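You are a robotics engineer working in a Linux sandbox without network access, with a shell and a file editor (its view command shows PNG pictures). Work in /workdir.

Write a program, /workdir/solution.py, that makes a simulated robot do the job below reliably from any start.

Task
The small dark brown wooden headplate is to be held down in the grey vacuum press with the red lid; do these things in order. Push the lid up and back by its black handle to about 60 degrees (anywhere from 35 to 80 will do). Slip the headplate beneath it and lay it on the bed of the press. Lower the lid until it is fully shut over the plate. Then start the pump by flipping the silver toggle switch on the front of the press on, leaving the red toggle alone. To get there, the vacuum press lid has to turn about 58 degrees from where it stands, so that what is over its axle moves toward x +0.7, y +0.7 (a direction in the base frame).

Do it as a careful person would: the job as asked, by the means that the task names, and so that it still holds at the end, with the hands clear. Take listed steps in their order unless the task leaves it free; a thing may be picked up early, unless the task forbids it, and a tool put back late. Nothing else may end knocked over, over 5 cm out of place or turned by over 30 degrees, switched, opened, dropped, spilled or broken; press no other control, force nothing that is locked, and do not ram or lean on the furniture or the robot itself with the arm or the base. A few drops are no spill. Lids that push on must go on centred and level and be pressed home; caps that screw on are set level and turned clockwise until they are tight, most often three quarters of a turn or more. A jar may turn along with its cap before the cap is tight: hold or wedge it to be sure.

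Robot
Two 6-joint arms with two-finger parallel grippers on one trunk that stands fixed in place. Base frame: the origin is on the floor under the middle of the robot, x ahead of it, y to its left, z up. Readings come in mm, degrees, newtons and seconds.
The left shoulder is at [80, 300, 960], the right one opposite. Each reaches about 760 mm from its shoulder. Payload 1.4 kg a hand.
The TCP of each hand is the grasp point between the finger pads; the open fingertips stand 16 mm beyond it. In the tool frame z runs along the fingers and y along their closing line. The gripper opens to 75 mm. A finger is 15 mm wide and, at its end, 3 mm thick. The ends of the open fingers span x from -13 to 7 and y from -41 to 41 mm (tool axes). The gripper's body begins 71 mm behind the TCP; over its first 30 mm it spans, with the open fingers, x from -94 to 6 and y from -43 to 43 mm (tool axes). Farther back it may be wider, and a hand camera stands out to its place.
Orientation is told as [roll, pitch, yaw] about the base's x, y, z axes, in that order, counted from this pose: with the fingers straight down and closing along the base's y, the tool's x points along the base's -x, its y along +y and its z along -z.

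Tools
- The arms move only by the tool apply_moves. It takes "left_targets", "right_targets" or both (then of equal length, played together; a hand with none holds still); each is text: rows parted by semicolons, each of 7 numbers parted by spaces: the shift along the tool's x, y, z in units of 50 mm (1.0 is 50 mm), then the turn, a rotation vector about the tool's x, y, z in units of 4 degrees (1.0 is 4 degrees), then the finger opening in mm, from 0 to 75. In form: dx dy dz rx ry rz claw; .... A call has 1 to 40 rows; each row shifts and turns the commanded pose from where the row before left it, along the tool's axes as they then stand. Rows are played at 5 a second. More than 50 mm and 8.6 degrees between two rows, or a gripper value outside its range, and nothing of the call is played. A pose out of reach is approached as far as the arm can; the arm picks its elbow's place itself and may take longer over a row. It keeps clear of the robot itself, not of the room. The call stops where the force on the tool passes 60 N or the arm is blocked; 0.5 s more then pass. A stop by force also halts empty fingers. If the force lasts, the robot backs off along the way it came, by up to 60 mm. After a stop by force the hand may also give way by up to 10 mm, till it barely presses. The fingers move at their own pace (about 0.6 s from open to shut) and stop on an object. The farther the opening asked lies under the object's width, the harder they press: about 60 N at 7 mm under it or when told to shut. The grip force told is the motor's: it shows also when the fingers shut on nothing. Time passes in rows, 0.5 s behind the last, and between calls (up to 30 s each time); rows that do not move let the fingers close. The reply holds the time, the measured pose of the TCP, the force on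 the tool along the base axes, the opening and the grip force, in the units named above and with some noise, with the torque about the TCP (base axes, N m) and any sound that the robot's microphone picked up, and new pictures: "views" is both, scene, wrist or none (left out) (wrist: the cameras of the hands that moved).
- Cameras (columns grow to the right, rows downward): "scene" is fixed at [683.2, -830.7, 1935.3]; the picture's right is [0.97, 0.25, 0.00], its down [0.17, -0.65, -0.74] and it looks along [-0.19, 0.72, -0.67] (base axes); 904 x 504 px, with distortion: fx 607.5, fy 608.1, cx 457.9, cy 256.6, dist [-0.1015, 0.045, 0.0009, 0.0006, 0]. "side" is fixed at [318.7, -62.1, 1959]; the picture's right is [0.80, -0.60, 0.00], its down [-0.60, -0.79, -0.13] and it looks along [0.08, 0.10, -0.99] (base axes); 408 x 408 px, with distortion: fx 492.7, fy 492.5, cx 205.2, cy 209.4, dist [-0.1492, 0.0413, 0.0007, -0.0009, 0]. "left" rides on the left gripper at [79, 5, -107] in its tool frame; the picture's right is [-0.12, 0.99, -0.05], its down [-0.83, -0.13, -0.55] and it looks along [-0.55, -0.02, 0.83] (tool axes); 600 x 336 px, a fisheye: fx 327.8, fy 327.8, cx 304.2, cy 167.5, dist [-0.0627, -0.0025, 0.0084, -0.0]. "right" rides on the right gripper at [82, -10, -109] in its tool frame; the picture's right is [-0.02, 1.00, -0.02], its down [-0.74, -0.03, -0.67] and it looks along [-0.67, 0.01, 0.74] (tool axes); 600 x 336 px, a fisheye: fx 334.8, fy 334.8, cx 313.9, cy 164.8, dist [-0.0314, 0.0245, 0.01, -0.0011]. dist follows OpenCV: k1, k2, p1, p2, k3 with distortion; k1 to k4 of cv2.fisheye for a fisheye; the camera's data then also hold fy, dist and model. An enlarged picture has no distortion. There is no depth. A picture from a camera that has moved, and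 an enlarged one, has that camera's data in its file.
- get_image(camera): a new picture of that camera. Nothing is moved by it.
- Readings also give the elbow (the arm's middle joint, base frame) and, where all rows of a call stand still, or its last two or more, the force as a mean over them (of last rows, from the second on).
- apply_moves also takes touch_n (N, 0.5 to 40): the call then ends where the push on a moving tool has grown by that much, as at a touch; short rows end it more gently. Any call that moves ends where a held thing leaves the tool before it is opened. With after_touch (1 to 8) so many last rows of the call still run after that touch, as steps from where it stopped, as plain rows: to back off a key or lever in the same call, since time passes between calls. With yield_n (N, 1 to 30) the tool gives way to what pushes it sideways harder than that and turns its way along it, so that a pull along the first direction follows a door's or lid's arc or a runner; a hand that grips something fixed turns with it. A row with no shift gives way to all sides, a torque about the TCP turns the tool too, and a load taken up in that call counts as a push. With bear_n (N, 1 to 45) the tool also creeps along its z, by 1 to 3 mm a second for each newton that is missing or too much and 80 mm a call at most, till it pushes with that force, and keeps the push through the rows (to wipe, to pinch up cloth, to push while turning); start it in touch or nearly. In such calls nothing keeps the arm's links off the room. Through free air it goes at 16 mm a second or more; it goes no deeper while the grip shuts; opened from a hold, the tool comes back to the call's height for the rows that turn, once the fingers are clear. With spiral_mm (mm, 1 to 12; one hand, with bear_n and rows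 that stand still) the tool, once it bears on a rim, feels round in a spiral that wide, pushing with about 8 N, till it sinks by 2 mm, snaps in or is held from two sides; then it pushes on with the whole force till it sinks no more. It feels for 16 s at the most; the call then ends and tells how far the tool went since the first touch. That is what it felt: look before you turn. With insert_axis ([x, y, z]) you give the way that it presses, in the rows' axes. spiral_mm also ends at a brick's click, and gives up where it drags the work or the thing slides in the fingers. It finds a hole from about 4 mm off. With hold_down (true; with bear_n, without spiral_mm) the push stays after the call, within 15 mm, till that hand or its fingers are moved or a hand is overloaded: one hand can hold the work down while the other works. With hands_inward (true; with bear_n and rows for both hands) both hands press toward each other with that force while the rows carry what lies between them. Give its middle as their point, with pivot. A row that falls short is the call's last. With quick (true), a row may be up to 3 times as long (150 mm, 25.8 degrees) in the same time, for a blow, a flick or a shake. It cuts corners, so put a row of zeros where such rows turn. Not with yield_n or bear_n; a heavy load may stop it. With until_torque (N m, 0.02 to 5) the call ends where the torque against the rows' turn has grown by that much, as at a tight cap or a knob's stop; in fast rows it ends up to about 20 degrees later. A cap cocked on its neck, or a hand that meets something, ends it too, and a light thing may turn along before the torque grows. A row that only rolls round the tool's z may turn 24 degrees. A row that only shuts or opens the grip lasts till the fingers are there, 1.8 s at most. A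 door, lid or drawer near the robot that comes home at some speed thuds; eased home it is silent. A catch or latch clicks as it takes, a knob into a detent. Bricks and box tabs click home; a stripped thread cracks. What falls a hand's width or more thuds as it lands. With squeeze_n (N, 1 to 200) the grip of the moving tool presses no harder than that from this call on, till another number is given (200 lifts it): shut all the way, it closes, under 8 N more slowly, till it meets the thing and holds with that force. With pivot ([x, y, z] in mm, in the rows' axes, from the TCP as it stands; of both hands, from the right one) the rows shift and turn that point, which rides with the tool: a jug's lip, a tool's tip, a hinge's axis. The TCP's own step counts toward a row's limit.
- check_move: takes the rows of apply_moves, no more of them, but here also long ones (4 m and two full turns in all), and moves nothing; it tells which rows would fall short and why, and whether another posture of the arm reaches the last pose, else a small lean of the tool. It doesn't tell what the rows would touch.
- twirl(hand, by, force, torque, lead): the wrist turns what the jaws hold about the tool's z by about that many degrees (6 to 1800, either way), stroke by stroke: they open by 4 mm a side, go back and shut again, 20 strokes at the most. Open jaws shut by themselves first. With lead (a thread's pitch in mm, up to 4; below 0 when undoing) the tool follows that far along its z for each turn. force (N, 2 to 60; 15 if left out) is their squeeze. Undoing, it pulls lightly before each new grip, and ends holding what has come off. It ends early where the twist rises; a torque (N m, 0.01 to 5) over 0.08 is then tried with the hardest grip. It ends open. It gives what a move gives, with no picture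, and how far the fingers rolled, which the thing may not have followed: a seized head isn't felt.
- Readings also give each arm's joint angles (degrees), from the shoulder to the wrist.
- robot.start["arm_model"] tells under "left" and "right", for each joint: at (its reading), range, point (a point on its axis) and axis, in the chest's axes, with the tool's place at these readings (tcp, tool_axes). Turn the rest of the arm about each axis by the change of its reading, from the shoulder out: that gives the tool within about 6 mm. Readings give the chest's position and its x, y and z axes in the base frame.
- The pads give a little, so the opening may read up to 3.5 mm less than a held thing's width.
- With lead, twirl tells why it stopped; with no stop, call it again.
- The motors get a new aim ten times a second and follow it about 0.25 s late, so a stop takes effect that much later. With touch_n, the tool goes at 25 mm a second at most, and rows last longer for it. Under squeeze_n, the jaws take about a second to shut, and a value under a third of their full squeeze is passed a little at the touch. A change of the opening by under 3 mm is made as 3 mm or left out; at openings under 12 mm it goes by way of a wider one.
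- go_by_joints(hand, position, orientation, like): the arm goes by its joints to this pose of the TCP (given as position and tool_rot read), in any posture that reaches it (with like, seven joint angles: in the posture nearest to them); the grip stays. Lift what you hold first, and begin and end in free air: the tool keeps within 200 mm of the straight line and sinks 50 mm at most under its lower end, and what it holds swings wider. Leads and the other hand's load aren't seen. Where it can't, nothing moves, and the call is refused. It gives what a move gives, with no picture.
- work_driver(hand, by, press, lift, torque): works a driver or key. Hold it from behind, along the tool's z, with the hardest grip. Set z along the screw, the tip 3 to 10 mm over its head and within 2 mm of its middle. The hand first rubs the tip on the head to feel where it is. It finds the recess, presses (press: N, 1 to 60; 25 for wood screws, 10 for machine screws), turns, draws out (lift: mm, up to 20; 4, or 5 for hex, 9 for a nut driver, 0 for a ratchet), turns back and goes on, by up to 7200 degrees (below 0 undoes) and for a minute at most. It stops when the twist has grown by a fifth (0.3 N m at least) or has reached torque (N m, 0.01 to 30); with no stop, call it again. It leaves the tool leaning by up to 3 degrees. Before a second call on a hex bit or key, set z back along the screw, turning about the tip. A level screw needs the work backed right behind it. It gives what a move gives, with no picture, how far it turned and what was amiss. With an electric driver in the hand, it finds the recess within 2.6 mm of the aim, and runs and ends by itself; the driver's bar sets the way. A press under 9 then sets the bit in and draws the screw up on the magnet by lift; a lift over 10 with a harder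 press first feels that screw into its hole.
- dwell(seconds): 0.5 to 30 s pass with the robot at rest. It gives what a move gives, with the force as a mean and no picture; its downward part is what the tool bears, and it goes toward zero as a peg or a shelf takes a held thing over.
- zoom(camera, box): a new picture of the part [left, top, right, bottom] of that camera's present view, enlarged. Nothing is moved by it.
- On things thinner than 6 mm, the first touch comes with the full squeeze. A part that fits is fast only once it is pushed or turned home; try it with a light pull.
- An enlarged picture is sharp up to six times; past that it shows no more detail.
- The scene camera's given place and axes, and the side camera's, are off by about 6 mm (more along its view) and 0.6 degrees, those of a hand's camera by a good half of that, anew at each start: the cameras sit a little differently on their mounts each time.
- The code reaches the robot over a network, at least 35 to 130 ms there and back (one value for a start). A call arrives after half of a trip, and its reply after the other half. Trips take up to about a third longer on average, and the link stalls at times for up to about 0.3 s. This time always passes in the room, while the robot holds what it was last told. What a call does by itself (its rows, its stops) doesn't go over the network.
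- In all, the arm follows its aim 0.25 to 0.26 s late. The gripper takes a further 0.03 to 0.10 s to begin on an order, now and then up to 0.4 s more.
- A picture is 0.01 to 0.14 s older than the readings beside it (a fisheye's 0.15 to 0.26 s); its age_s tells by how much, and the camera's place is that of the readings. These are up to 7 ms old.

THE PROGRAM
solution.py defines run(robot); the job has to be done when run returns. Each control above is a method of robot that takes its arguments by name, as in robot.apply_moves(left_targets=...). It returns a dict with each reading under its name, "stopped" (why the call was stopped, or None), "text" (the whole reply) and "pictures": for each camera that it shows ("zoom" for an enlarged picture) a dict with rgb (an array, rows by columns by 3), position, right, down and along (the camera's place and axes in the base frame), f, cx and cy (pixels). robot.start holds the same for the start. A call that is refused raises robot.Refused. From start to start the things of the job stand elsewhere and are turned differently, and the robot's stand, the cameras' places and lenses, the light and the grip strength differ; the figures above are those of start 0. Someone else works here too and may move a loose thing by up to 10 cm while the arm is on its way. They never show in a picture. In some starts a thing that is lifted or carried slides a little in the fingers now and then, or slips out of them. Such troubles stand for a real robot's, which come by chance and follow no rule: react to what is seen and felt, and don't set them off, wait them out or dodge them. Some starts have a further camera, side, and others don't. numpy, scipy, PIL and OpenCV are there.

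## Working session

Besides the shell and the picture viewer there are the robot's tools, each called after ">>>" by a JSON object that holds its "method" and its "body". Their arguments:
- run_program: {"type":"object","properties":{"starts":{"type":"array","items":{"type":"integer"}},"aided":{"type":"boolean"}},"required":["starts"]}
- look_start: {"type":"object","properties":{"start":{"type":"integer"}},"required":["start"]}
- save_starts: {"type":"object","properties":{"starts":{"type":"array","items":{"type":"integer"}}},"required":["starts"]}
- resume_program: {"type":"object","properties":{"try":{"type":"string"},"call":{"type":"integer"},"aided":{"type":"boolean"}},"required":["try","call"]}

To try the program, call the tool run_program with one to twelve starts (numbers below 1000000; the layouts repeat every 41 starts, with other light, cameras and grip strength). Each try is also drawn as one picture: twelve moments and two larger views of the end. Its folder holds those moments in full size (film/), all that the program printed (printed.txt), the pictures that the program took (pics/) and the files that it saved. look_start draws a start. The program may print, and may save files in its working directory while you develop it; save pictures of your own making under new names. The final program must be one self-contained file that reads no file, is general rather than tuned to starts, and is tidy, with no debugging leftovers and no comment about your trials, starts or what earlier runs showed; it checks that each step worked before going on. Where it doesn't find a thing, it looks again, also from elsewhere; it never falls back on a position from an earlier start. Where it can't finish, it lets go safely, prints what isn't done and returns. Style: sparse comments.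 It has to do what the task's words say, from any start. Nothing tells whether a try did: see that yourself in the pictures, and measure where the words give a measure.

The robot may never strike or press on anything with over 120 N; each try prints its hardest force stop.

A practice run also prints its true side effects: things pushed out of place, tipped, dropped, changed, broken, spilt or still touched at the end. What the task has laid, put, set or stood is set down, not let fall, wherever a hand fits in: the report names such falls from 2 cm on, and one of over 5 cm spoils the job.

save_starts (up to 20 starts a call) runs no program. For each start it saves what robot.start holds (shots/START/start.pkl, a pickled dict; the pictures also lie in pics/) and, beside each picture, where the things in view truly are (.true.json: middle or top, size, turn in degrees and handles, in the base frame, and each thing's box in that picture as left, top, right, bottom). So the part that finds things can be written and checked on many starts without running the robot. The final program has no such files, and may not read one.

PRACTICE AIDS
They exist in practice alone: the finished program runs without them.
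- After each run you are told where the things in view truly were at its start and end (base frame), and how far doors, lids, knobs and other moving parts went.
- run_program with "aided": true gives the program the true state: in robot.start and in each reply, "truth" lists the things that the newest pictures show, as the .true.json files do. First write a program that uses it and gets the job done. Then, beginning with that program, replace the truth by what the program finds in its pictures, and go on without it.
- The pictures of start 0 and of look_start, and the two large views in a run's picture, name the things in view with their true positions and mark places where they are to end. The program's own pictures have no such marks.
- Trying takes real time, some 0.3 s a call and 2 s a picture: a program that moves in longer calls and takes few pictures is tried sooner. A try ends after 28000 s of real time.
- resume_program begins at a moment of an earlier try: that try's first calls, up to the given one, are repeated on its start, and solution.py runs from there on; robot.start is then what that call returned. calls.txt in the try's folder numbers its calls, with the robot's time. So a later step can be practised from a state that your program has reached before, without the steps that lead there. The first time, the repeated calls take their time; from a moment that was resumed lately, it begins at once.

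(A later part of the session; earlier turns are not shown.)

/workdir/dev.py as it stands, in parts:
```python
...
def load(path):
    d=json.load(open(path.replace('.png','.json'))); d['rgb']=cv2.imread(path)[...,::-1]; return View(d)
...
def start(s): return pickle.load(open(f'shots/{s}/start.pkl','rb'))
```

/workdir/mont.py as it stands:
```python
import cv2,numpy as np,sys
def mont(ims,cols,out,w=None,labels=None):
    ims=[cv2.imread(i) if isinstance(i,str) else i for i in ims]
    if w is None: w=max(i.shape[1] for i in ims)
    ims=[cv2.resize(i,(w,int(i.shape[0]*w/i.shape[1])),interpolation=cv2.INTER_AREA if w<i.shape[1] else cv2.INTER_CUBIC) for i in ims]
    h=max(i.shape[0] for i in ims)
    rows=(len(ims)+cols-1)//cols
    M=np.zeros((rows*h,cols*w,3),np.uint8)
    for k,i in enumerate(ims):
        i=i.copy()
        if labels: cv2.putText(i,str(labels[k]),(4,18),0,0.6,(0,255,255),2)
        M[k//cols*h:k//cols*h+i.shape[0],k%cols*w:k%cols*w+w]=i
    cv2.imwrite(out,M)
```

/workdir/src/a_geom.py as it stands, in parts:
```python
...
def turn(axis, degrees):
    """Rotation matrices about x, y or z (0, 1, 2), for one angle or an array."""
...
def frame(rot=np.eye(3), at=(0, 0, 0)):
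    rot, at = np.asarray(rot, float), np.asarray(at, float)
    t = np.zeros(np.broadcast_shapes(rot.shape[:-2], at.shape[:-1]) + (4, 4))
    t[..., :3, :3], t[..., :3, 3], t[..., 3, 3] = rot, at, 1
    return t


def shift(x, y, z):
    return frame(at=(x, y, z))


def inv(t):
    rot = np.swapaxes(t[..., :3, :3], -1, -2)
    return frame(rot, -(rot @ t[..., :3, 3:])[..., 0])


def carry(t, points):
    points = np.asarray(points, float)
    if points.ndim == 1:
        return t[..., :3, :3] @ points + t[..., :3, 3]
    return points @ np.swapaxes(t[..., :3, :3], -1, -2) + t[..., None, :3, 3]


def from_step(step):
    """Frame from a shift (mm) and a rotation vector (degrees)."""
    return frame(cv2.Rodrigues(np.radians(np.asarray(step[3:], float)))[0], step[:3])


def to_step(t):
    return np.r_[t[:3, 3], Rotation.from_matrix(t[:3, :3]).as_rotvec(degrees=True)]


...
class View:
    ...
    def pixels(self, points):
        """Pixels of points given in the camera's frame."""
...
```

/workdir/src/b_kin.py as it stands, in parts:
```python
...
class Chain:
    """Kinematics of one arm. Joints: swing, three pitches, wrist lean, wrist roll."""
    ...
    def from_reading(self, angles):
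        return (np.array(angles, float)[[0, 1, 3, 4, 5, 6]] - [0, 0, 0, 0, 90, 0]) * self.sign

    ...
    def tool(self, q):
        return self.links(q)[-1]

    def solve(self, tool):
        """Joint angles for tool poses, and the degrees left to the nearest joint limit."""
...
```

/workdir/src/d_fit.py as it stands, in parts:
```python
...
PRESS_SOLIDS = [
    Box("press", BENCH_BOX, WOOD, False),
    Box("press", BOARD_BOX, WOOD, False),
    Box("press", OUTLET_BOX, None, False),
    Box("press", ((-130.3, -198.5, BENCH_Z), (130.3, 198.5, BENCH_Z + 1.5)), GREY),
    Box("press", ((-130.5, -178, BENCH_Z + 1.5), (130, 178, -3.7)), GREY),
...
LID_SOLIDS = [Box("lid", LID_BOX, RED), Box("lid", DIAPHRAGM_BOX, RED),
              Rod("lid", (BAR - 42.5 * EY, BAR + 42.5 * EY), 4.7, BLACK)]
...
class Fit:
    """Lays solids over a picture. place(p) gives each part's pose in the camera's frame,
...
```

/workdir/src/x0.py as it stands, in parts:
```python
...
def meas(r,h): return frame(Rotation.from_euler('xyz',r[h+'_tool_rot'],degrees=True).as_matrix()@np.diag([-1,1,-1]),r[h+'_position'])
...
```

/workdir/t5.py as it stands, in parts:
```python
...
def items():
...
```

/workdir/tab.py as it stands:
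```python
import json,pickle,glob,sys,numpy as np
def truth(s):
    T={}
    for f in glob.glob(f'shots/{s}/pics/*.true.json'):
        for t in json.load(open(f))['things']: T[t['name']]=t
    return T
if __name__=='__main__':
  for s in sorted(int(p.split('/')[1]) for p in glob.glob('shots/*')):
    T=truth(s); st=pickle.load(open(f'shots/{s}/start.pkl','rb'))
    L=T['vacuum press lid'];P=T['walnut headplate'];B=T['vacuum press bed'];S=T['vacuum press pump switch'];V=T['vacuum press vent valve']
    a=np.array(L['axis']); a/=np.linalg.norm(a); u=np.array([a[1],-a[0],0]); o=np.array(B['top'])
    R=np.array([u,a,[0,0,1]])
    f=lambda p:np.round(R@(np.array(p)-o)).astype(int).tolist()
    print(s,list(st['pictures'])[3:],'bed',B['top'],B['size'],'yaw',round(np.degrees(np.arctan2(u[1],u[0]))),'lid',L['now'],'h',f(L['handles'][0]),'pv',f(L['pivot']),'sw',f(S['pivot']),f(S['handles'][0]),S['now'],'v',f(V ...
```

View /workdir/v/a.png

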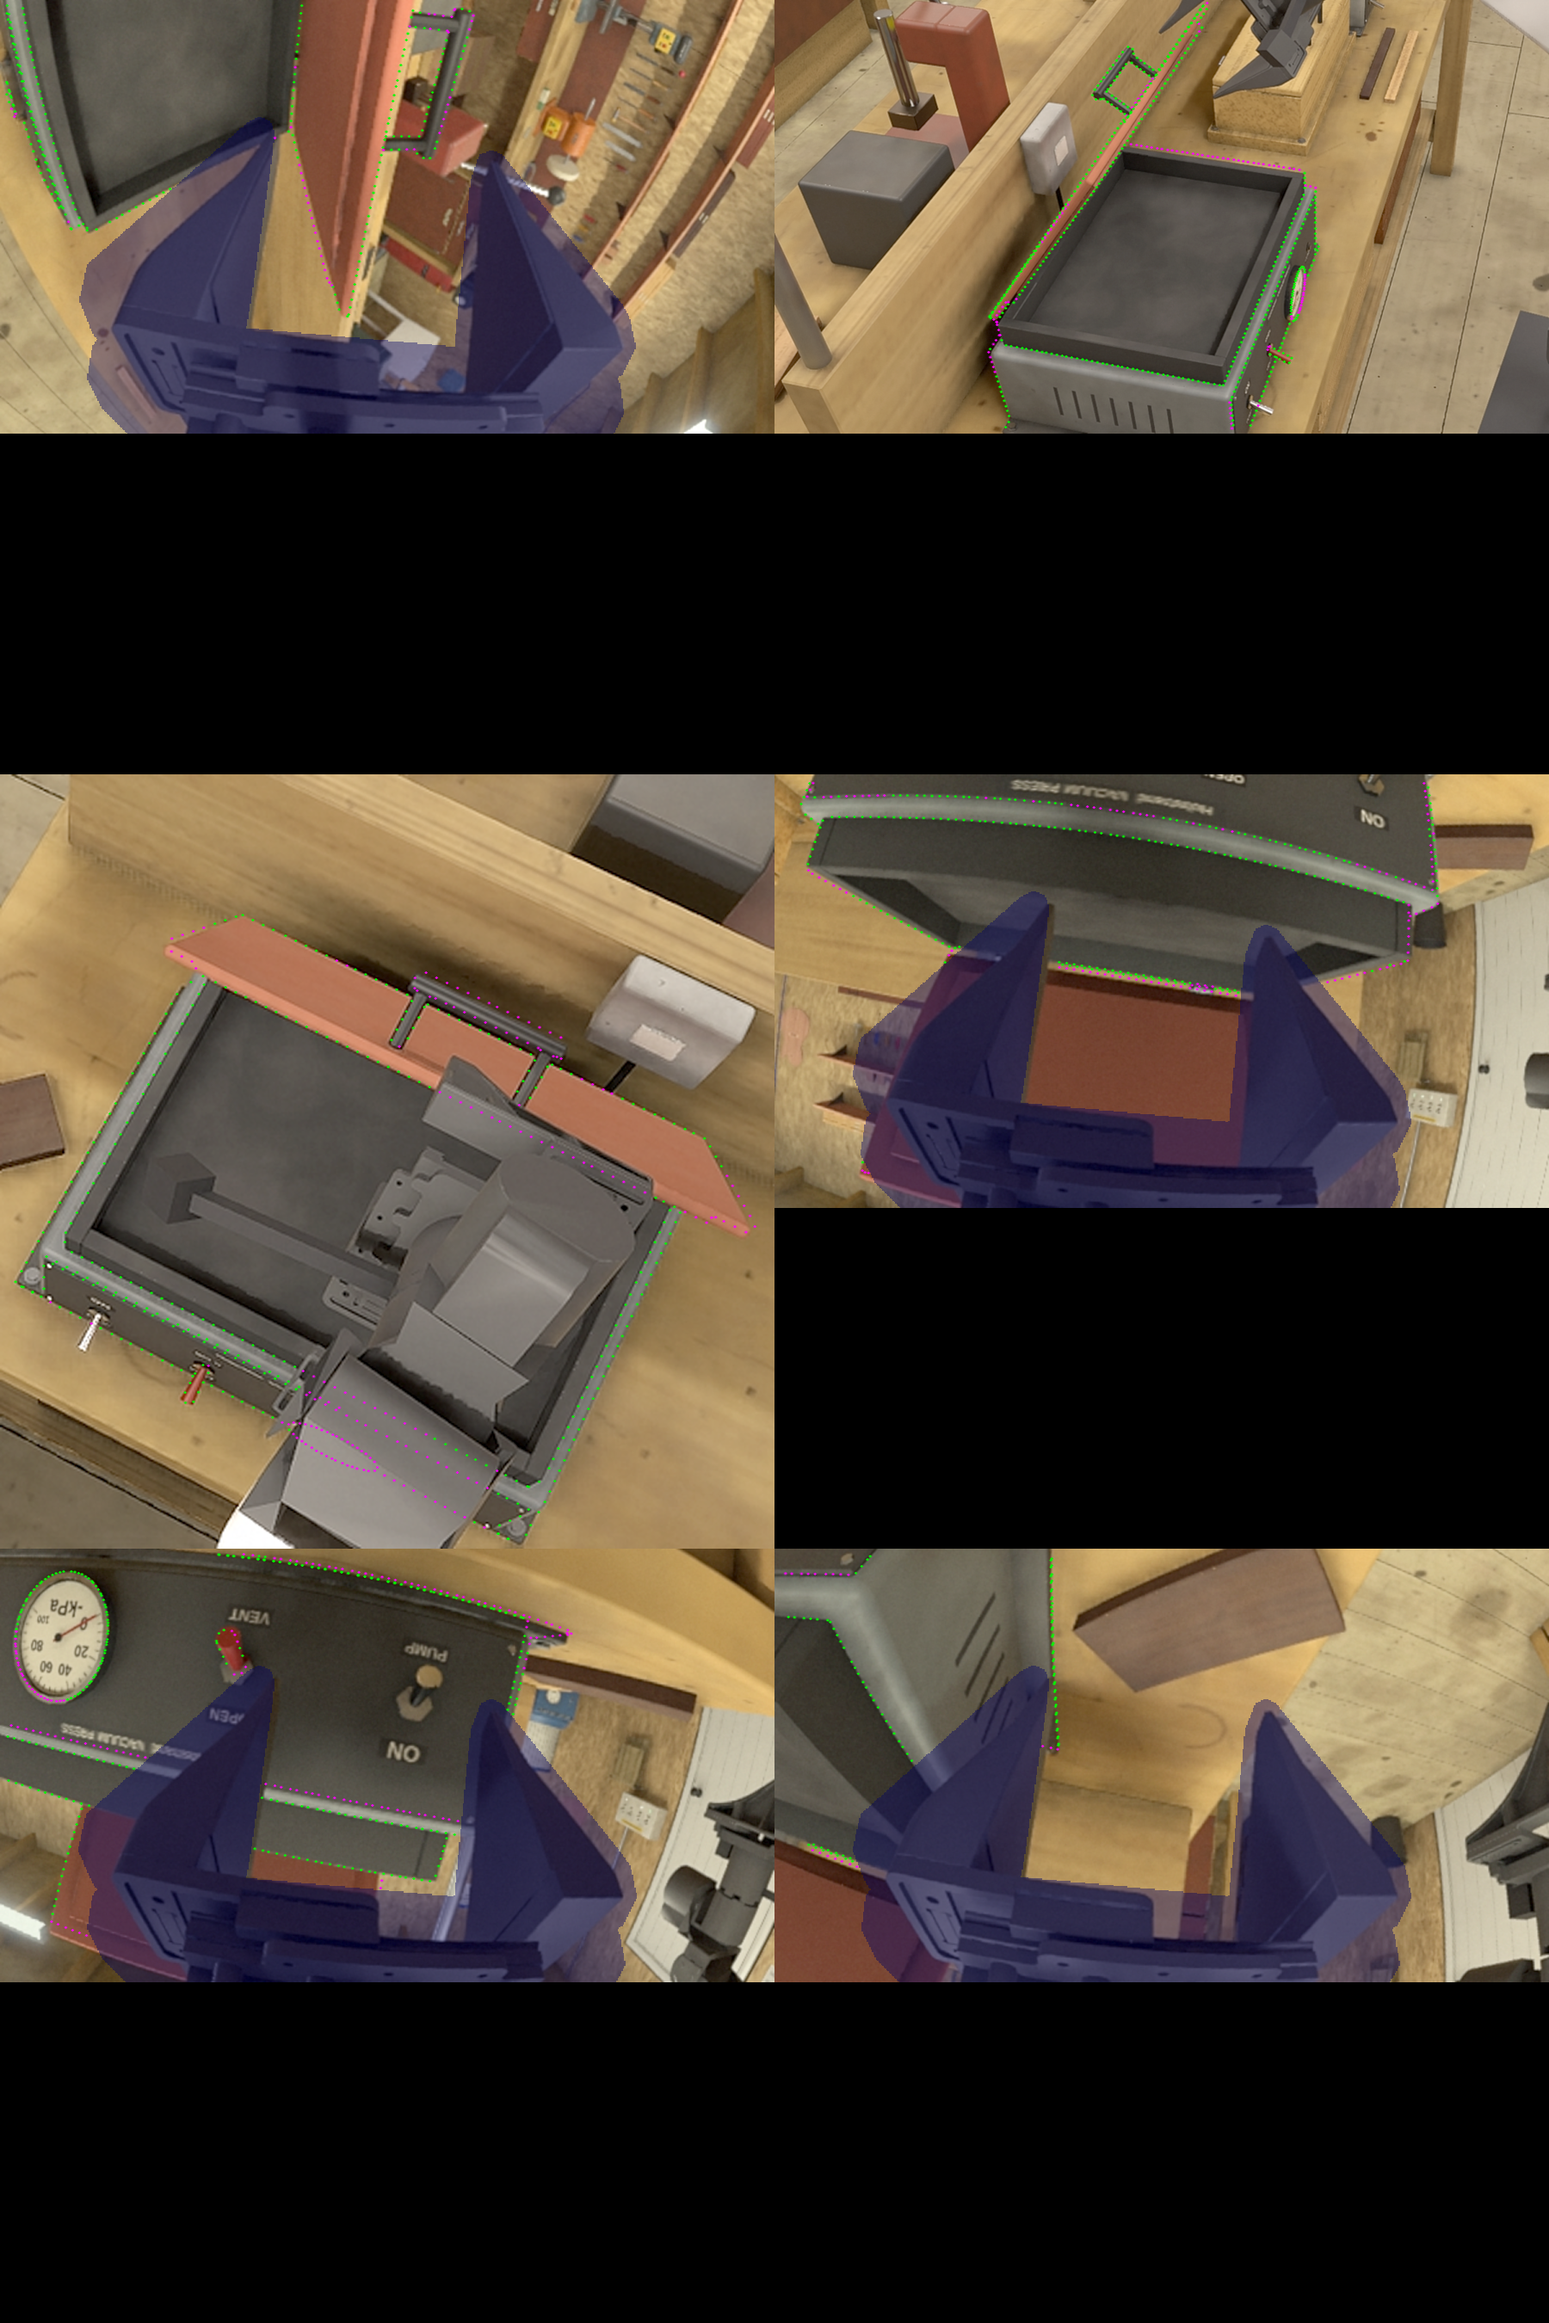

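```bash
cd /workdir && cat > t7.py <<'E'
from t5 import *
out=[]
for x in items():
    f=Fit(x['v'],PRESS_SOLIDS+LID_SOLIDS,x['place'],6)
    st=start(x['s']);h=x['h'];c=Chain(st['arm_model'][h],np.array(st['chest position']))
    out.append(dict(s=x['s'],h=h,M=x['M'],lens=inv(x['M'])@x['v'].pose,p=f.p,spread=f.spread,share=f.share,P=x['P'],CP=x['place'](f.p)['press'],q=c.from_reading(x['r'][h+'_joint angles']),c=c,r={k:v for k,v in x['r'].items() if k not in('pictures','truth')}))
pickle.dump(out,open('v/cal.pkl','wb'))
print(np.round([100*o['share'] for o in out]))
for s in (25,5,10):
  print(s)
  for o in out:
    if o['s']!=s: continue
    T=o['P']@inv(o['CP'])@inv(o['lens'])
    q0=o['c'].solve(o['M'])[0]
    print(q0.round(0),'dq',o['c'].solve(T)[0]-q0,'dx',T[:3,3]-o['M'][:3,3],'sd',np.sqrt(np.diag(o['spread']))*[10,10,10,3,3,3])
E
python t7.py
```

```text
[95. 94. 96. 94. 96. 94. 92. 93. 95. 93. 96. 86. 93. 99. 92. 92. 92. 88. 92. 96. 95. 92. 94. 98. 96. 91. 88. 92. 93. 97. 97. 98. 94. 95. 94. 96. 95. 87. 89. 96. 93. 93.
 94. 98. 98. 90. 96. 97. 98. 87. 96. 98. 88. 95. 97. 92. 94. 87. 94. 97. 97. 95. 96. 98. 97. 98. 98. 94. 97. 81. 96. 91. 88. 94. 90. 97. 95. 92. 92. 94. 97. 99. 92. 87.]
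25
[ 15. -17. 105.  72.  22.  26.] dq [-0.1  1.1 -0.9  3.4  1.  -0.3] dx [-8.9 -6.2 -1.3] sd [1.2 1.3 0.6 0.2 0.2 0.2]
[ 15. -14. 102.  70.   0.  61.] dq [-0.2  1.8 -1.9  4.3  0.9 -0.8] dx [-8.4 -6.  -3.2] sd [1.9 1.4 0.5 0.2 0.3 0.2]
[18. -4. 82. 79. 14. 19.] dq [-0.4  1.3 -1.8  4.3  1.2 -0.3] dx [-9.1 -8.4 -0.4] sd [1.  1.7 0.6 0.3 0.2 0.2]
[ 21.  -0.  70.  73.  11. -92.] dq [-1.5  2.9 -4.4  4.7 -0.2 -1.5] dx [ 1.8 -8.6 -2. ] sd [2.7 1.5 1.  0.2 0.4 0.3]
[ 19. -16.  96.  50.  12. -99.] dq [-1.4  2.3 -2.8  3.9 -0.9 -1.4] dx [ 2.5 -6.2 -6. ] sd [2.4 1.2 0.9 0.2 0.3 0.3]
[ 32. -21. 103.  61.  31. -85.] dq [-1.9  1.8 -2.3  2.9 -0.3 -2.5] dx [ 2.6 -8.3  1. ] sd [2.4 1.1 1.1 0.2 0.4 0.2]
[ 44. -17. 115.  76.  56. -66.] dq [-1.7  1.1 -2.1  1.2  1.  -4.1] dx [ 6.3 -4.2  9.9] sd [2.2 1.1 1.2 0.2 0.4 0.1]
[ 50. -26.  92.  73.  42. -89.] dq [-2.7  0.8 -1.3  1.7 -0.9 -3.9] dx [ 3.7 -8.4  1.3] sd [4.  2.2 1.5 0.2 0.5 0.3]
[ 48. -27. 132.  41.  55. -72.] dq [-1.8  0.1 -0.2 -0.2 -0.1 -5. ] dx [ 4.5 -5.9  3.4] sd [2.  0.8 0.7 0.1 0.4 0.1]
[ 50. -26. 135.  30.  44.  79.] dq [-0.5  1.5  0.9  1.1  1.5 -1.1] dx [ -1.  -10.9 -14.4] sd [1.5 1.6 0.6 0.3 0.3 0.2]
[ 48. -26. 106.  60.  33.  92.] dq [ 0.3  1.   0.3  3.1  1.4 -0.3] dx [ -3.9  -8.1 -14. ] sd [1.6 1.3 1.  0.2 0.2 0.1]
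[ 84. -26. 121.  79.  53.  91.] dq [-1.3  0.2  1.4  2.2  2.1 -1.4] dx [  7.  -16.9  -3.9] sd [1.7 3.  1.6 0.4 0.2 0.3]
[ -7. -30. 121.  64. -32.  71.] dq [ 0.1  2.1 -1.2  3.7  0.6 -0.4] dx [-5.5 -0.4 -5. ] sd [3.  1.  1.  0.2 0.5 0.2]
[-30. -27. 136.  49. -61.  50.] dq [ 0.9  1.7 -0.3  2.   0.7  1.2] dx [-1.   3.3 -4.6] sd [2.6 1.1 0.7 0.2 0.4 0.2]
5
[ 13.  -3.  99.  59. -54. -21.] dq [-1.7  2.7 -2.9  4.4 -0.5 -1.6] dx [ 4.8 -7.8 -1. ] sd [1.3 1.2 0.7 0.2 0.3 0.1]
[  8.  -5. 107.  71. -50.  10.] dq [-1.8  1.9 -0.9  2.7 -0.5 -1.7] dx [ 2.2 -6.7 -2.2] sd [1.3 0.8 0.7 0.1 0.3 0.1]
[-10. -26. 112.  70. -58.   9.] dq [-2.2  1.5  0.1  2.9 -1.2 -2.4] dx [-0.8 -5.6 -3.7] sd [2.9 1.5 1.8 0.2 0.4 0.2]
[-13.   1. 116.  68. -61. -33.] dq [-0.7  1.7 -1.   0.8 -0.4  0.8] dx [ 3.3 -2.5 -0.8] sd [2.1 1.7 1.  0.3 0.3 0.2]
[ 39. -23. 110.  48.  -7.  98.] dq [-1.8 -1.   1.6  1.3 -1.3 -0.3] dx [ -2.5 -10.   -8.9] sd [1.7 1.5 0.8 0.2 0.3 0.2]
[ 58. -17. 103.  70.  10.  62.] dq [-2.6 -0.7  0.7  1.7 -1.3 -1.1] dx [  1.3 -13.   -3.3] sd [1.1 0.9 1.  0.2 0.2 0.1]
[67. -5. 86. 68. 23. 30.] dq [-1.8 -0.3  0.3  1.6 -1.  -0.6] dx [  3.2 -11.   -3.1] sd [0.8 0.9 0.8 0.2 0.2 0.1]
[ 75. -10.  86.  70.  33.  55.] dq [-1.4 -0.7  0.6  1.9 -0.8 -0.2] dx [  1.9 -11.9  -4. ] sd [1.  1.9 1.3 0.3 0.2 0.1]
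[ 62. -19.  85.  68.  26. -95.] dq [ 1.1  1.4 -1.6  2.6  1.   1.7] dx [-3.   0.8 -2.9] sd [2.8 2.  1.1 0.2 0.3 0.2]
[  60.  -14.   89.   75.    7. -101.] dq [ 0.6  1.4 -1.7  2.4  0.6  1.5] dx [-2.  -1.4 -1.7] sd [3.2 1.5 1.1 0.2 0.5 0.2]
[  91.  -21.  123.   37.   60. -103.] dq [-0.2  1.3 -0.2  1.   0.1  0.7] dx [ 1.   1.4 -5.8] sd [2.9 1.3 0.8 0.2 0.4 0.2]
[108. -23. 133.  69.  63. -63.] dq [-0.6  1.6  0.   1.1  0.1  1.3] dx [ 1.9 -1.5 -3.4] sd [1.2 0.9 0.8 0.1 0.2 0.1]
[111.   0. 131.  69.  66. -23.] dq [-1.4  1.  -0.3  0.5  0.1  0.1] dx [ 4.9 -1.4 -0.8] sd [1.1 0.9 0.6 0.2 0.2 0.2]
[41. 14. 61. 79. -9. 69.] dq [-1.1 -0.5  1.1  1.4 -0.4 -0.1] dx [-1.9 -9.8 -4.3] sd [1.3 2.  0.6 0.3 0.2 0.2]
10
[  5. -10.  95.  44.  17. -76.] dq [ 0.9 -4.3  3.1 -3.3  1.1  0.4] dx [-10.7   1.9  15. ] sd [2.4 1.2 1.2 0.2 0.4 0.2]
[ 15. -24. 110.  52.  21. -40.] dq [ 2.5 -4.3  2.3 -2.5  2.5  1.4] dx [-7.2  4.4 11.6] sd [3.  2.4 1.4 0.4 0.5 0.3]
[ 26. -18. 116.  41.  52. -63.] dq [ 2.9 -3.8  2.  -0.9  2.8  2.6] dx [-13.4   5.1   9.5] sd [2.7 1.3 1.1 0.2 0.5 0.2]
[ 26.  11.  87.  75.  61. -35.] dq [ 2.2 -2.3  2.5 -0.8  1.5  4.5] dx [-9.6  7.8  2.2] sd [3.  1.1 1.3 0.2 0.5 0.2]
[ 50.  -2. 107.  68.  55.  58.] dq [ 3.5  0.1 -0.5  1.1  2.2  6.2] dx [-4.4 15.1  4.8] sd [1.8 2.  1.  0.3 0.3 0.2]
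[ 17. -17. 120.  25.  14.  77.] dq [ 2.5 -3.7  1.7 -2.   3.2  1. ] dx [-7.5  5.3 17.7] sd [1.4 1.2 1.1 0.3 0.3 0.2]
[-13. -24. 129.  21. -18.  66.] dq [-0.4 -4.9  2.2 -1.7  0.5 -0.4] dx [-9.3 -1.3 14.9] sd [2.  1.  0.8 0.2 0.4 0.1]
[-33. -18. 140.  17. -55.  64.] dq [-2.3 -3.5  1.8 -0.4 -1.3 -3. ] dx [-10.   -4.    5.4] sd [3.3 1.5 0.8 0.3 0.6 0.2]
[-57. -29. 133.  61. -65.  68.] dq [-3.6  0.1 -0.3  2.9 -0.3 -8. ] dx [-8.6 -5.8 -2.5] sd [3.  2.1 1.3 0.3 0.5 0.2]
[-57.  -5. 111.  71. -38. -27.] dq [-3.1 -0.8  0.6 -1.2  0.  -4.8] dx [ -8.1 -15.   -1.9] sd [4.3 2.6 1.2 0.3 0.6 0.4]
[-48.   2.  99.  49. -62. -85.] dq [-2.5 -2.8  2.5 -0.9 -1.  -3.8] dx [-12.5  -7.6   6.5] sd [1.4 1.5 1.8 0.3 0.3 0.2]
[-19. -21.  88.  66. -10. -48.] dq [-2.4 -3.8  2.2 -3.  -1.6 -1.6] dx [-7.5 -5.3 12.6] sd [3.1 3.4 2.9 0.5 0.5 0.3]
[-7. -7. 86. 62. -7. 64.] dq [ 0.1 -4.1  2.7 -3.2  1.2 -0.1] dx [-5.7 -2.  13. ] sd [2.1 1.4 1.1 0.2 0.3 0.2]
[  4. -17.  83.  78.   2.  95.] dq [ 1.7 -3.4  1.2 -2.4  2.1  1. ] dx [-5.7  1.4 14.4] sd [3.5 1.8 1.6 0.2 0.4 0.2]
```

```bash
cd /workdir && cat > t8.py <<'E'
from dev import *
from d_fit import *
np.set_printoptions(precision=2,suppress=True,linewidth=190)
out=pickle.load(open('v/cal.pkl','rb'))
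names=[f'{j}{k}' for j in('B','S','U','F','N','W','T','C') for k in('x','y','z','rx','ry','rz')]+[f'g{j}' for j in range(1,6)]+[f'k{j}' for j in range(6)]+[f'b{j}' for j in range(1,6)]
def fk(c,q,e,lens):
    def chain(q,e):
        Fs=[]
        T=frame(at=c.base)@from_step(e[0:6])@frame(turn(2,q[0]));Fs.append(T)
        T=T@shift(c.out,0,0)@from_step(e[6:12])@frame(turn(1,q[1]));Fs.append(T)
        T=T@shift(0,0,c.upper)@from_step(e[12:18])@frame(turn(1,q[2]+c.crook));Fs.append(T)
        T=T@shift(0,0,c.fore)@from_step(e[18:24])@frame(turn(1,q[3]-c.crook));Fs.append(T)
        T=T@shift(0,0,c.neck)@from_step(e[24:30])@frame(turn(0,q[4]));Fs.append(T)
        T=T@from_step(e[30:36])@frame(turn(2,q[5]));Fs.append(T)
        T=T@frame(at=c.hand)@from_step(e[36:42]);Fs.append(T)
        return Fs
    Fs=chain(q,np.zeros(60))
    m=[(1,carry(Fs[1],[0,0,150]),1.4),(2,carry(Fs[2],[-30,0,130]),1.0),(3,carry(Fs[3],[-40,0,50]),.45),(4,carry(Fs[4],[0,0,10]),.4),(5,carry(Fs[5],[10,0,75]),.75)]
    ax=[2,1,1,1,0,2];tq=np.array([sum(np.cross(p-Fs[j][:3,3],[0,0,-9.81*w])@Fs[j][:3,ax[j]] for k,p,w in m if k>=j)/1000 for j in range(6)])
    q=q+np.r_[0,e[48:53]]*tq/[1,5,5,1,1,.1]+e[53:59]*(q-[0,0,90,50,0,0])/60+np.r_[0,e[59:64]]*np.tanh(tq/.05)
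    return chain(q,e)[-1]@lens@from_step(e[42:48])
N=len(names);data={}
for o in out:
    q=o['c'].solve(o['M'])[0]
    W=inv(o['lens'])@shift(-44,0,-166)
    def pp(e): return to_step(inv(W)@inv(fk(o['c'],q,e,o['lens']))@o['M']@o['lens']@W)/[10,10,10,3,3,3]
    J=np.array([pp(.01*e)/.01 for e in np.eye(N)]).T
    I=np.linalg.inv(o['spread'])-np.eye(6);y=np.linalg.solve(I,np.linalg.inv(o['spread'])@o['p'])
    L=np.linalg.cholesky(I).T
    data.setdefault(o['s'],[]).append((L@J,L@y,J,y))
def ard(use,iters=600):
  var=np.where(use,1.,1e-10);sn=1
  for it in range(iters):
    m2=0;gam=0;rs=0;n=0;ms=[];ll=0
    for s,d in data.items():
        A=np.vstack([x[0] for x in d]);y=np.concatenate([x[1] for x in d])
        C=np.linalg.inv(A.T@A/sn+np.diag(1/var));m=C@A.T@y/sn;ms.append(m)
        g=1-np.diag(C)/var;gam=gam+g;m2=m2+m*m;rs+=((y-A@m)**2).sum();n+=len(y)-g.sum()
        K=A*var@A.T+sn*np.eye(len(y));ll+=-.5*(np.linalg.slogdet(K)[1]+y@np.linalg.solve(K,y))
    var=np.where(use,np.maximum(m2/np.maximum(gam,1e-9),1e-8),1e-10);sn=rs/n
  print('noise',sn**.5,'ll',ll)
  for i in range(N):
    if var[i]>.01: print(names[i],round(var[i]**.5,2),np.array(ms)[:,i])
  res=np.array([(x[3]-x[2]@m)*[10,10,10,3,3,3] for m,d in zip(ms,data.values()) for x in d]);print(res.std(0))
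ard(np.ones(N,bool))
E
python t8.py
```

```text
noise 1.2573119385849942 ll -676.740440117976
Bx 12.81 [ 17.29   6.84 -17.88  -2.59 -16.66   5.47]
By 1.45 [-0.16 -0.53  2.68 -1.09 -0.19  0.59]
Bz 2.25 [-2.4  -1.62 -0.02 -1.03  0.55 -2.11]
Bry 0.82 [-1.1  -0.72 -0.81 -0.53 -0.76 -0.79]
Brz 0.38 [ 0.12 -0.11  0.11 -0.53 -0.47  0.46]
Sx 0.68 [ 0.13 -0.54 -0.14 -0.32  0.36 -0.34]
Sy 0.4 [ 0.05  0.13  0.21  0.05 -0.16  0.08]
Sz 2.25 [-2.4  -1.62 -0.02 -1.03  0.55 -2.11]
Srx 0.2 [-0.28  0.19 -0.03  0.04 -0.02  0.27]
Sry 0.3 [ 0.37  0.11  0.02 -0.11  0.2  -0.06]
Uy 0.4 [ 0.05  0.13  0.21  0.05 -0.16  0.08]
Urx 0.15 [ 0.14 -0.13  0.09  0.09 -0.15 -0.14]
Fy 0.4 [ 0.05  0.13  0.21  0.05 -0.16  0.08]
Frx 0.18 [-0.05  0.34  0.01  0.16  0.09  0.12]
Fry 3.14 [ 4.35  1.78 -4.14 -0.42 -4.08  1.73]
Frz 0.12 [-0.1   0.03 -0.14 -0.01  0.13 -0.05]
Ny 0.4 [ 0.05  0.13  0.21  0.05 -0.16  0.08]
Nrx 0.82 [ 0.23 -0.27  0.46 -0.83 -0.87  0.42]
Nrz 0.14 [ 0.02 -0.23 -0.04 -0.11 -0.05 -0.07]
Wy 0.98 [-0.45  0.62 -0.61 -0.46  1.48  0.69]
Wz 1.84 [-0.98 -1.19  0.01 -0.72  1.22 -0.24]
Wrx 0.82 [ 0.23 -0.27  0.46 -0.83 -0.87  0.42]
Wrz 0.99 [-0.26 -0.38  0.1  -0.18 -0.93 -0.57]
Ty 2.19 [-1.66 -4.33  0.98 -0.28 -0.15 -1.63]
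Tz 1.84 [-0.98 -1.19  0.01 -0.72  1.22 -0.24]
Try 0.19 [-0.11  0.18 -0.11 -0.17 -0.09 -0.31]
Trz 2.18 [ 0.02  1.44 -0.29 -0.65 -4.36 -1.51]
Cy 2.06 [ 0.04  2.66  0.19  2.7  -1.12  0.94]
Cz 4.47 [-7.45  0.07  0.74  4.57  5.19  0.99]
Cry 0.25 [-0.49 -0.01 -0.11  0.1   0.06  0.24]
g1 0.16 [-0.17  0.18  0.18  0.14  0.05  0.07]
k0 0.11 [-0.04 -0.14  0.07 -0.08  0.02 -0.06]
k3 0.16 [-0.11 -0.06 -0.23 -0.03 -0.1  -0.17]
k4 0.14 [-0.02 -0.2   0.06 -0.11  0.03 -0.04]
b1 0.3 [ 0.37  0.11  0.02 -0.11  0.2  -0.06]
b3 0.14 [ 0.01  0.13 -0.01  0.    0.01  0.  ]
b4 0.15 [0.04 0.1  0.13 0.07 0.14 0.25]
b5 0.1 [0.06 0.05 0.02 0.14 0.01 0.06]
[1.47 1.02 1.05 0.16 0.21 0.15]
```

```bash
cd /workdir && cat > t9.py <<'E'
exec(open('t8.py').read().split('N=len(names)')[0])
N=len(names);data={}
for o in out:
    c=o['c'];q=c.solve(o['M'])[0];qh=c.solve(meas(start(o['s']),o['h']))[0]
    W=inv(o['lens'])@shift(-44,0,-166)
    def pp(e):
        e2=e.copy();e2[:3]=0;e2[42:48]=0
        d=fk(c,qh,e2,np.eye(4))[:3,3]-c.tool(qh)[:3,3]
        return to_step(inv(W)@inv(frame(at=-d)@fk(c,q,e,o['lens']))@o['M']@o['lens']@W)/[10,10,10,3,3,3]
    J=np.array([pp(.01*e)/.01 for e in np.eye(N)]).T
    I=np.linalg.inv(o['spread'])-np.eye(6);y=np.linalg.solve(I,np.linalg.inv(o['spread'])@o['p'])
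    L=np.linalg.cholesky(I).T
    data.setdefault(o['s'],[]).append((L@J,L@y,J,y))
from scipy.linalg import block_diag
def ard(own,shared,iters=300):
    io=[names.index(n) for n in own];isx=[names.index(n) for n in shared];S=len(data)
    def big(k):
        As=[np.vstack([x[k] for x in d]) for d in data.values()]
        return np.hstack([block_diag(*[A[:,io] for A in As]),np.vstack(As)[:,isx]]),np.concatenate([x[k+1] for d in data.values() for x in d])
    A,y=big(0);J,yy=big(2)
    grp=np.r_[np.tile(np.arange(len(io)),S),len(io)+np.arange(len(isx))].astype(int);var=np.ones(grp.max()+1);sn=1
    for it in range(iters):
        C=np.linalg.inv(A.T@A/sn+np.diag(1/var[grp]));m=C@A.T@y/sn;g=1-np.diag(C)/var[grp]
        var=np.maximum(np.bincount(grp,m*m)/np.maximum(np.bincount(grp,g),1e-9),1e-8);sn=((y-A@m)**2).sum()/(len(y)-g.sum())
    K=A*var[grp]@A.T+sn*np.eye(len(y));print('noise',sn**.5,'ll',-.5*(np.linalg.slogdet(K)[1]+y@np.linalg.solve(K,y)),((yy-J@m).reshape(-1,6)*[10,10,10,3,3,3]).std(0))
    for i,n in enumerate(own):
        if var[i]>.005: print(' ',n,round(var[i]**.5,2),m[grp==i])
    print('  shared',{n:round(float(m[len(io)*S+i]),2) for i,n in enumerate(shared) if var[len(io)+i]>.002})
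base='Bx By Bz Brz Sry Ury Fry Nrx Wrz Cx Cy Cz Crx Cry Crz'.split()
ard(base,[])
ard(base,'g1 g2 g3 g4 g5 b3 b4 b5'.split())
ard(base+['g1','g2','g3','Tx','Ty','Tz','Trx','Try','Trz'],names)
E
python t9.py
```

```text
noise 2.0599316622888377 ll -791.4486859646283 [2.5  2.05 1.46 0.35 0.39 0.23]
  Bx 1.62 [-1.22 -2.15  0.07 -1.55  0.28 -2.33]
  By 2.15 [ 4.45 -1.61  1.16  0.58 -0.97 -0.87]
  Bz 1.19 [ 1.72 -1.37  0.26  0.99 -0.97  0.97]
  Brz 0.39 [ 0.27 -0.38 -0.05 -0.55 -0.44  0.28]
  Sry 0.1 [-0.04  0.09 -0.02 -0.08  0.04 -0.07]
  Ury 0.08 [-0.    0.04  0.   -0.03  0.04  0.03]
  Fry 3.16 [ 4.44  1.68 -4.27 -0.67 -4.12  1.35]
  Nrx 1.24 [ 0.8  -0.78  1.04 -1.7  -1.8   0.81]
  Wrz 2.47 [-0.44  0.7  -0.22 -0.8  -5.59 -1.96]
  Cx 2.62 [-0.67 -4.22  0.87  0.17  4.37 -0.81]
  Cy 2.14 [-0.13  3.27 -1.08  1.83 -3.16 -0.  ]
  Cz 4.95 [-9.14 -0.85 -0.46  3.81  6.82 -0.12]
  Crx 0.36 [-0.35  0.1  -0.4  -0.37 -0.26 -0.44]
  Cry 0.36 [-0.7  -0.22 -0.05  0.12 -0.19  0.31]
  Crz 0.08 [-0.02  0.   -0.    0.   -0.03  0.01]
  shared {}
noise 1.9468389146819791 ll -773.5472564002946 [2.45 1.98 1.48 0.34 0.37 0.21]
  Bx 1.8 [-1.49 -2.18 -0.16 -1.55 -0.2  -2.86]
  By 2.07 [ 4.3  -1.33  1.23  0.33 -1.08 -0.95]
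  Bz 1.22 [ 1.35 -1.86 -0.02  0.97 -1.06  0.84]
  Brz 0.38 [ 0.22 -0.39 -0.08 -0.45 -0.49  0.35]
  Sry 0.07 [-0.03  0.03 -0.01 -0.05  0.02 -0.05]
  Ury 0.14 [-0.03  0.11 -0.07 -0.16  0.09  0.01]
  Fry 3.17 [ 4.32  1.6  -4.36 -0.67 -4.26  1.21]
  Nrx 1.24 [ 0.81 -0.78  1.04 -1.67 -1.83  0.82]
  Wrz 2.51 [-0.53  0.75 -0.24 -0.74 -5.71 -1.91]
  Cx 2.54 [-0.86 -4.21  1.03  0.2   4.13 -0.33]
  Cy 2.25 [ 0.14  3.87 -1.05  1.62 -3.1  -0.04]
  Cz 4.98 [-9.04 -1.19 -0.08  3.78  7.07  0.21]
  Crx 0.36 [-0.33  0.14 -0.39 -0.43 -0.26 -0.42]
  Cry 0.35 [-0.69 -0.24 -0.09  0.09 -0.18  0.27]
  shared {'g2': 0.07, 'g4': -0.52, 'b4': 0.15, 'b5': 0.13}
noise 1.4436284095572043 ll -653.264899102571 [1.75 1.12 1.12 0.18 0.26 0.16]
  By 1.91 [ 3.58 -1.06 -0.09 -0.34  2.21 -0.69]
  Bz 0.73 [ 1.38 -0.14 -0.33  0.01 -0.65 -0.17]
  Brz 0.35 [ 0.4  -0.12  0.09 -0.48 -0.42  0.26]
  Sry 0.22 [ 0.27 -0.1   0.05 -0.22  0.22 -0.12]
  Fry 3.21 [ 4.1   1.71 -4.59 -0.8  -4.31  1.25]
  Nrx 1.24 [ 0.83 -0.66  1.09 -1.7  -1.87  0.71]
  Cx 1.65 [-0.3  -2.85  1.97  0.98  1.03 -0.11]
  Cy 2.17 [ 0.18  3.49 -0.13  2.74 -2.56  0.45]
  Cz 5.08 [-8.17 -1.48  1.51  3.71  8.29  0.27]
  Cry 0.22 [-0.42 -0.03  0.01  0.13  0.03  0.15]
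  Crz 0.1 [-0.08  0.02 -0.01  0.02 -0.02  0.02]
  g1 0.09 [-0.1   0.08  0.03  0.1  -0.01 -0.02]
  Tx 0.73 [-0.42 -0.59  0.34 -0.45  0.83 -0.87]
  Try 0.22 [-0.07  0.31 -0.16 -0.11 -0.02 -0.29]
  Trz 2.19 [ 1.08  2.43  1.09  0.5  -4.07 -0.96]
  shared {'Bry': -1.01, 'Sy': 0.34, 'Srx': 0.18, 'Sry': 0.22, 'Uy': 0.34, 'Urx': -0.17, 'Urz': -0.06, 'Fy': 0.34, 'Ny': 0.34, 'Nrz': -0.05, 'Wrz': -1.24, 'Ty': -0.68, 'Try': -0.06, 'g1': 0.06, 'g2': 0.03, 'g3': 0.16, 'k0': -0.18, 'k3': -0.09, 'k4': -0.16, 'k5': -0.05, 'b1': 0.22, 'b3': 0.09, 'b4': 0.13}
```

```bash
cd /workdir && cat > t10.py <<'E'
from t5 import *
I=items();ims=[]
for s in (25,10,27,3):
    X=[x for x in I if x['s']==s];v=X[0]['v']
    a=np.mean([x['v'].rgb for x in X],0)[...,::-1];im=(255*(a/255)**.55).astype(np.uint8)
    k=2;im=cv2.resize(im,None,fx=k,fy=k,interpolation=cv2.INTER_CUBIC);C=inv(v.pose)@X[0]['M']
    for sg in(1,-1):
        P=np.array([(7,61,-63),(7,61,-52),(7,45,-12),(7,41,15),(-5,41,16),(-5,37.5,16),(-48,37.5,-25),(-94,37.5,-42)])*[1,sg,1]
        D=np.vstack([np.linspace(a,b,8) for a,b in zip(P,P[1:])])
        for p in (v.pixels(carry(C,D))+.5)*k-.5: cv2.circle(im,tuple((p*16).astype(int)),20,(0,255,0),-1,cv2.LINE_AA,4)
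    ims.append(im[120:,150:1050]);print(s,inv(C)[:3,3])
cv2.imwrite('v/a.png',np.vstack([np.hstack(ims[:2]),np.hstack(ims[2:])]))
E
python t10.py
```

```text
25 [  79.8  -12.2 -106.2]
10 [  76.2   -3.9 -105.9]
27 [  80.    -8.  -110.6]
3 [  86.1   10.  -107.6]
```

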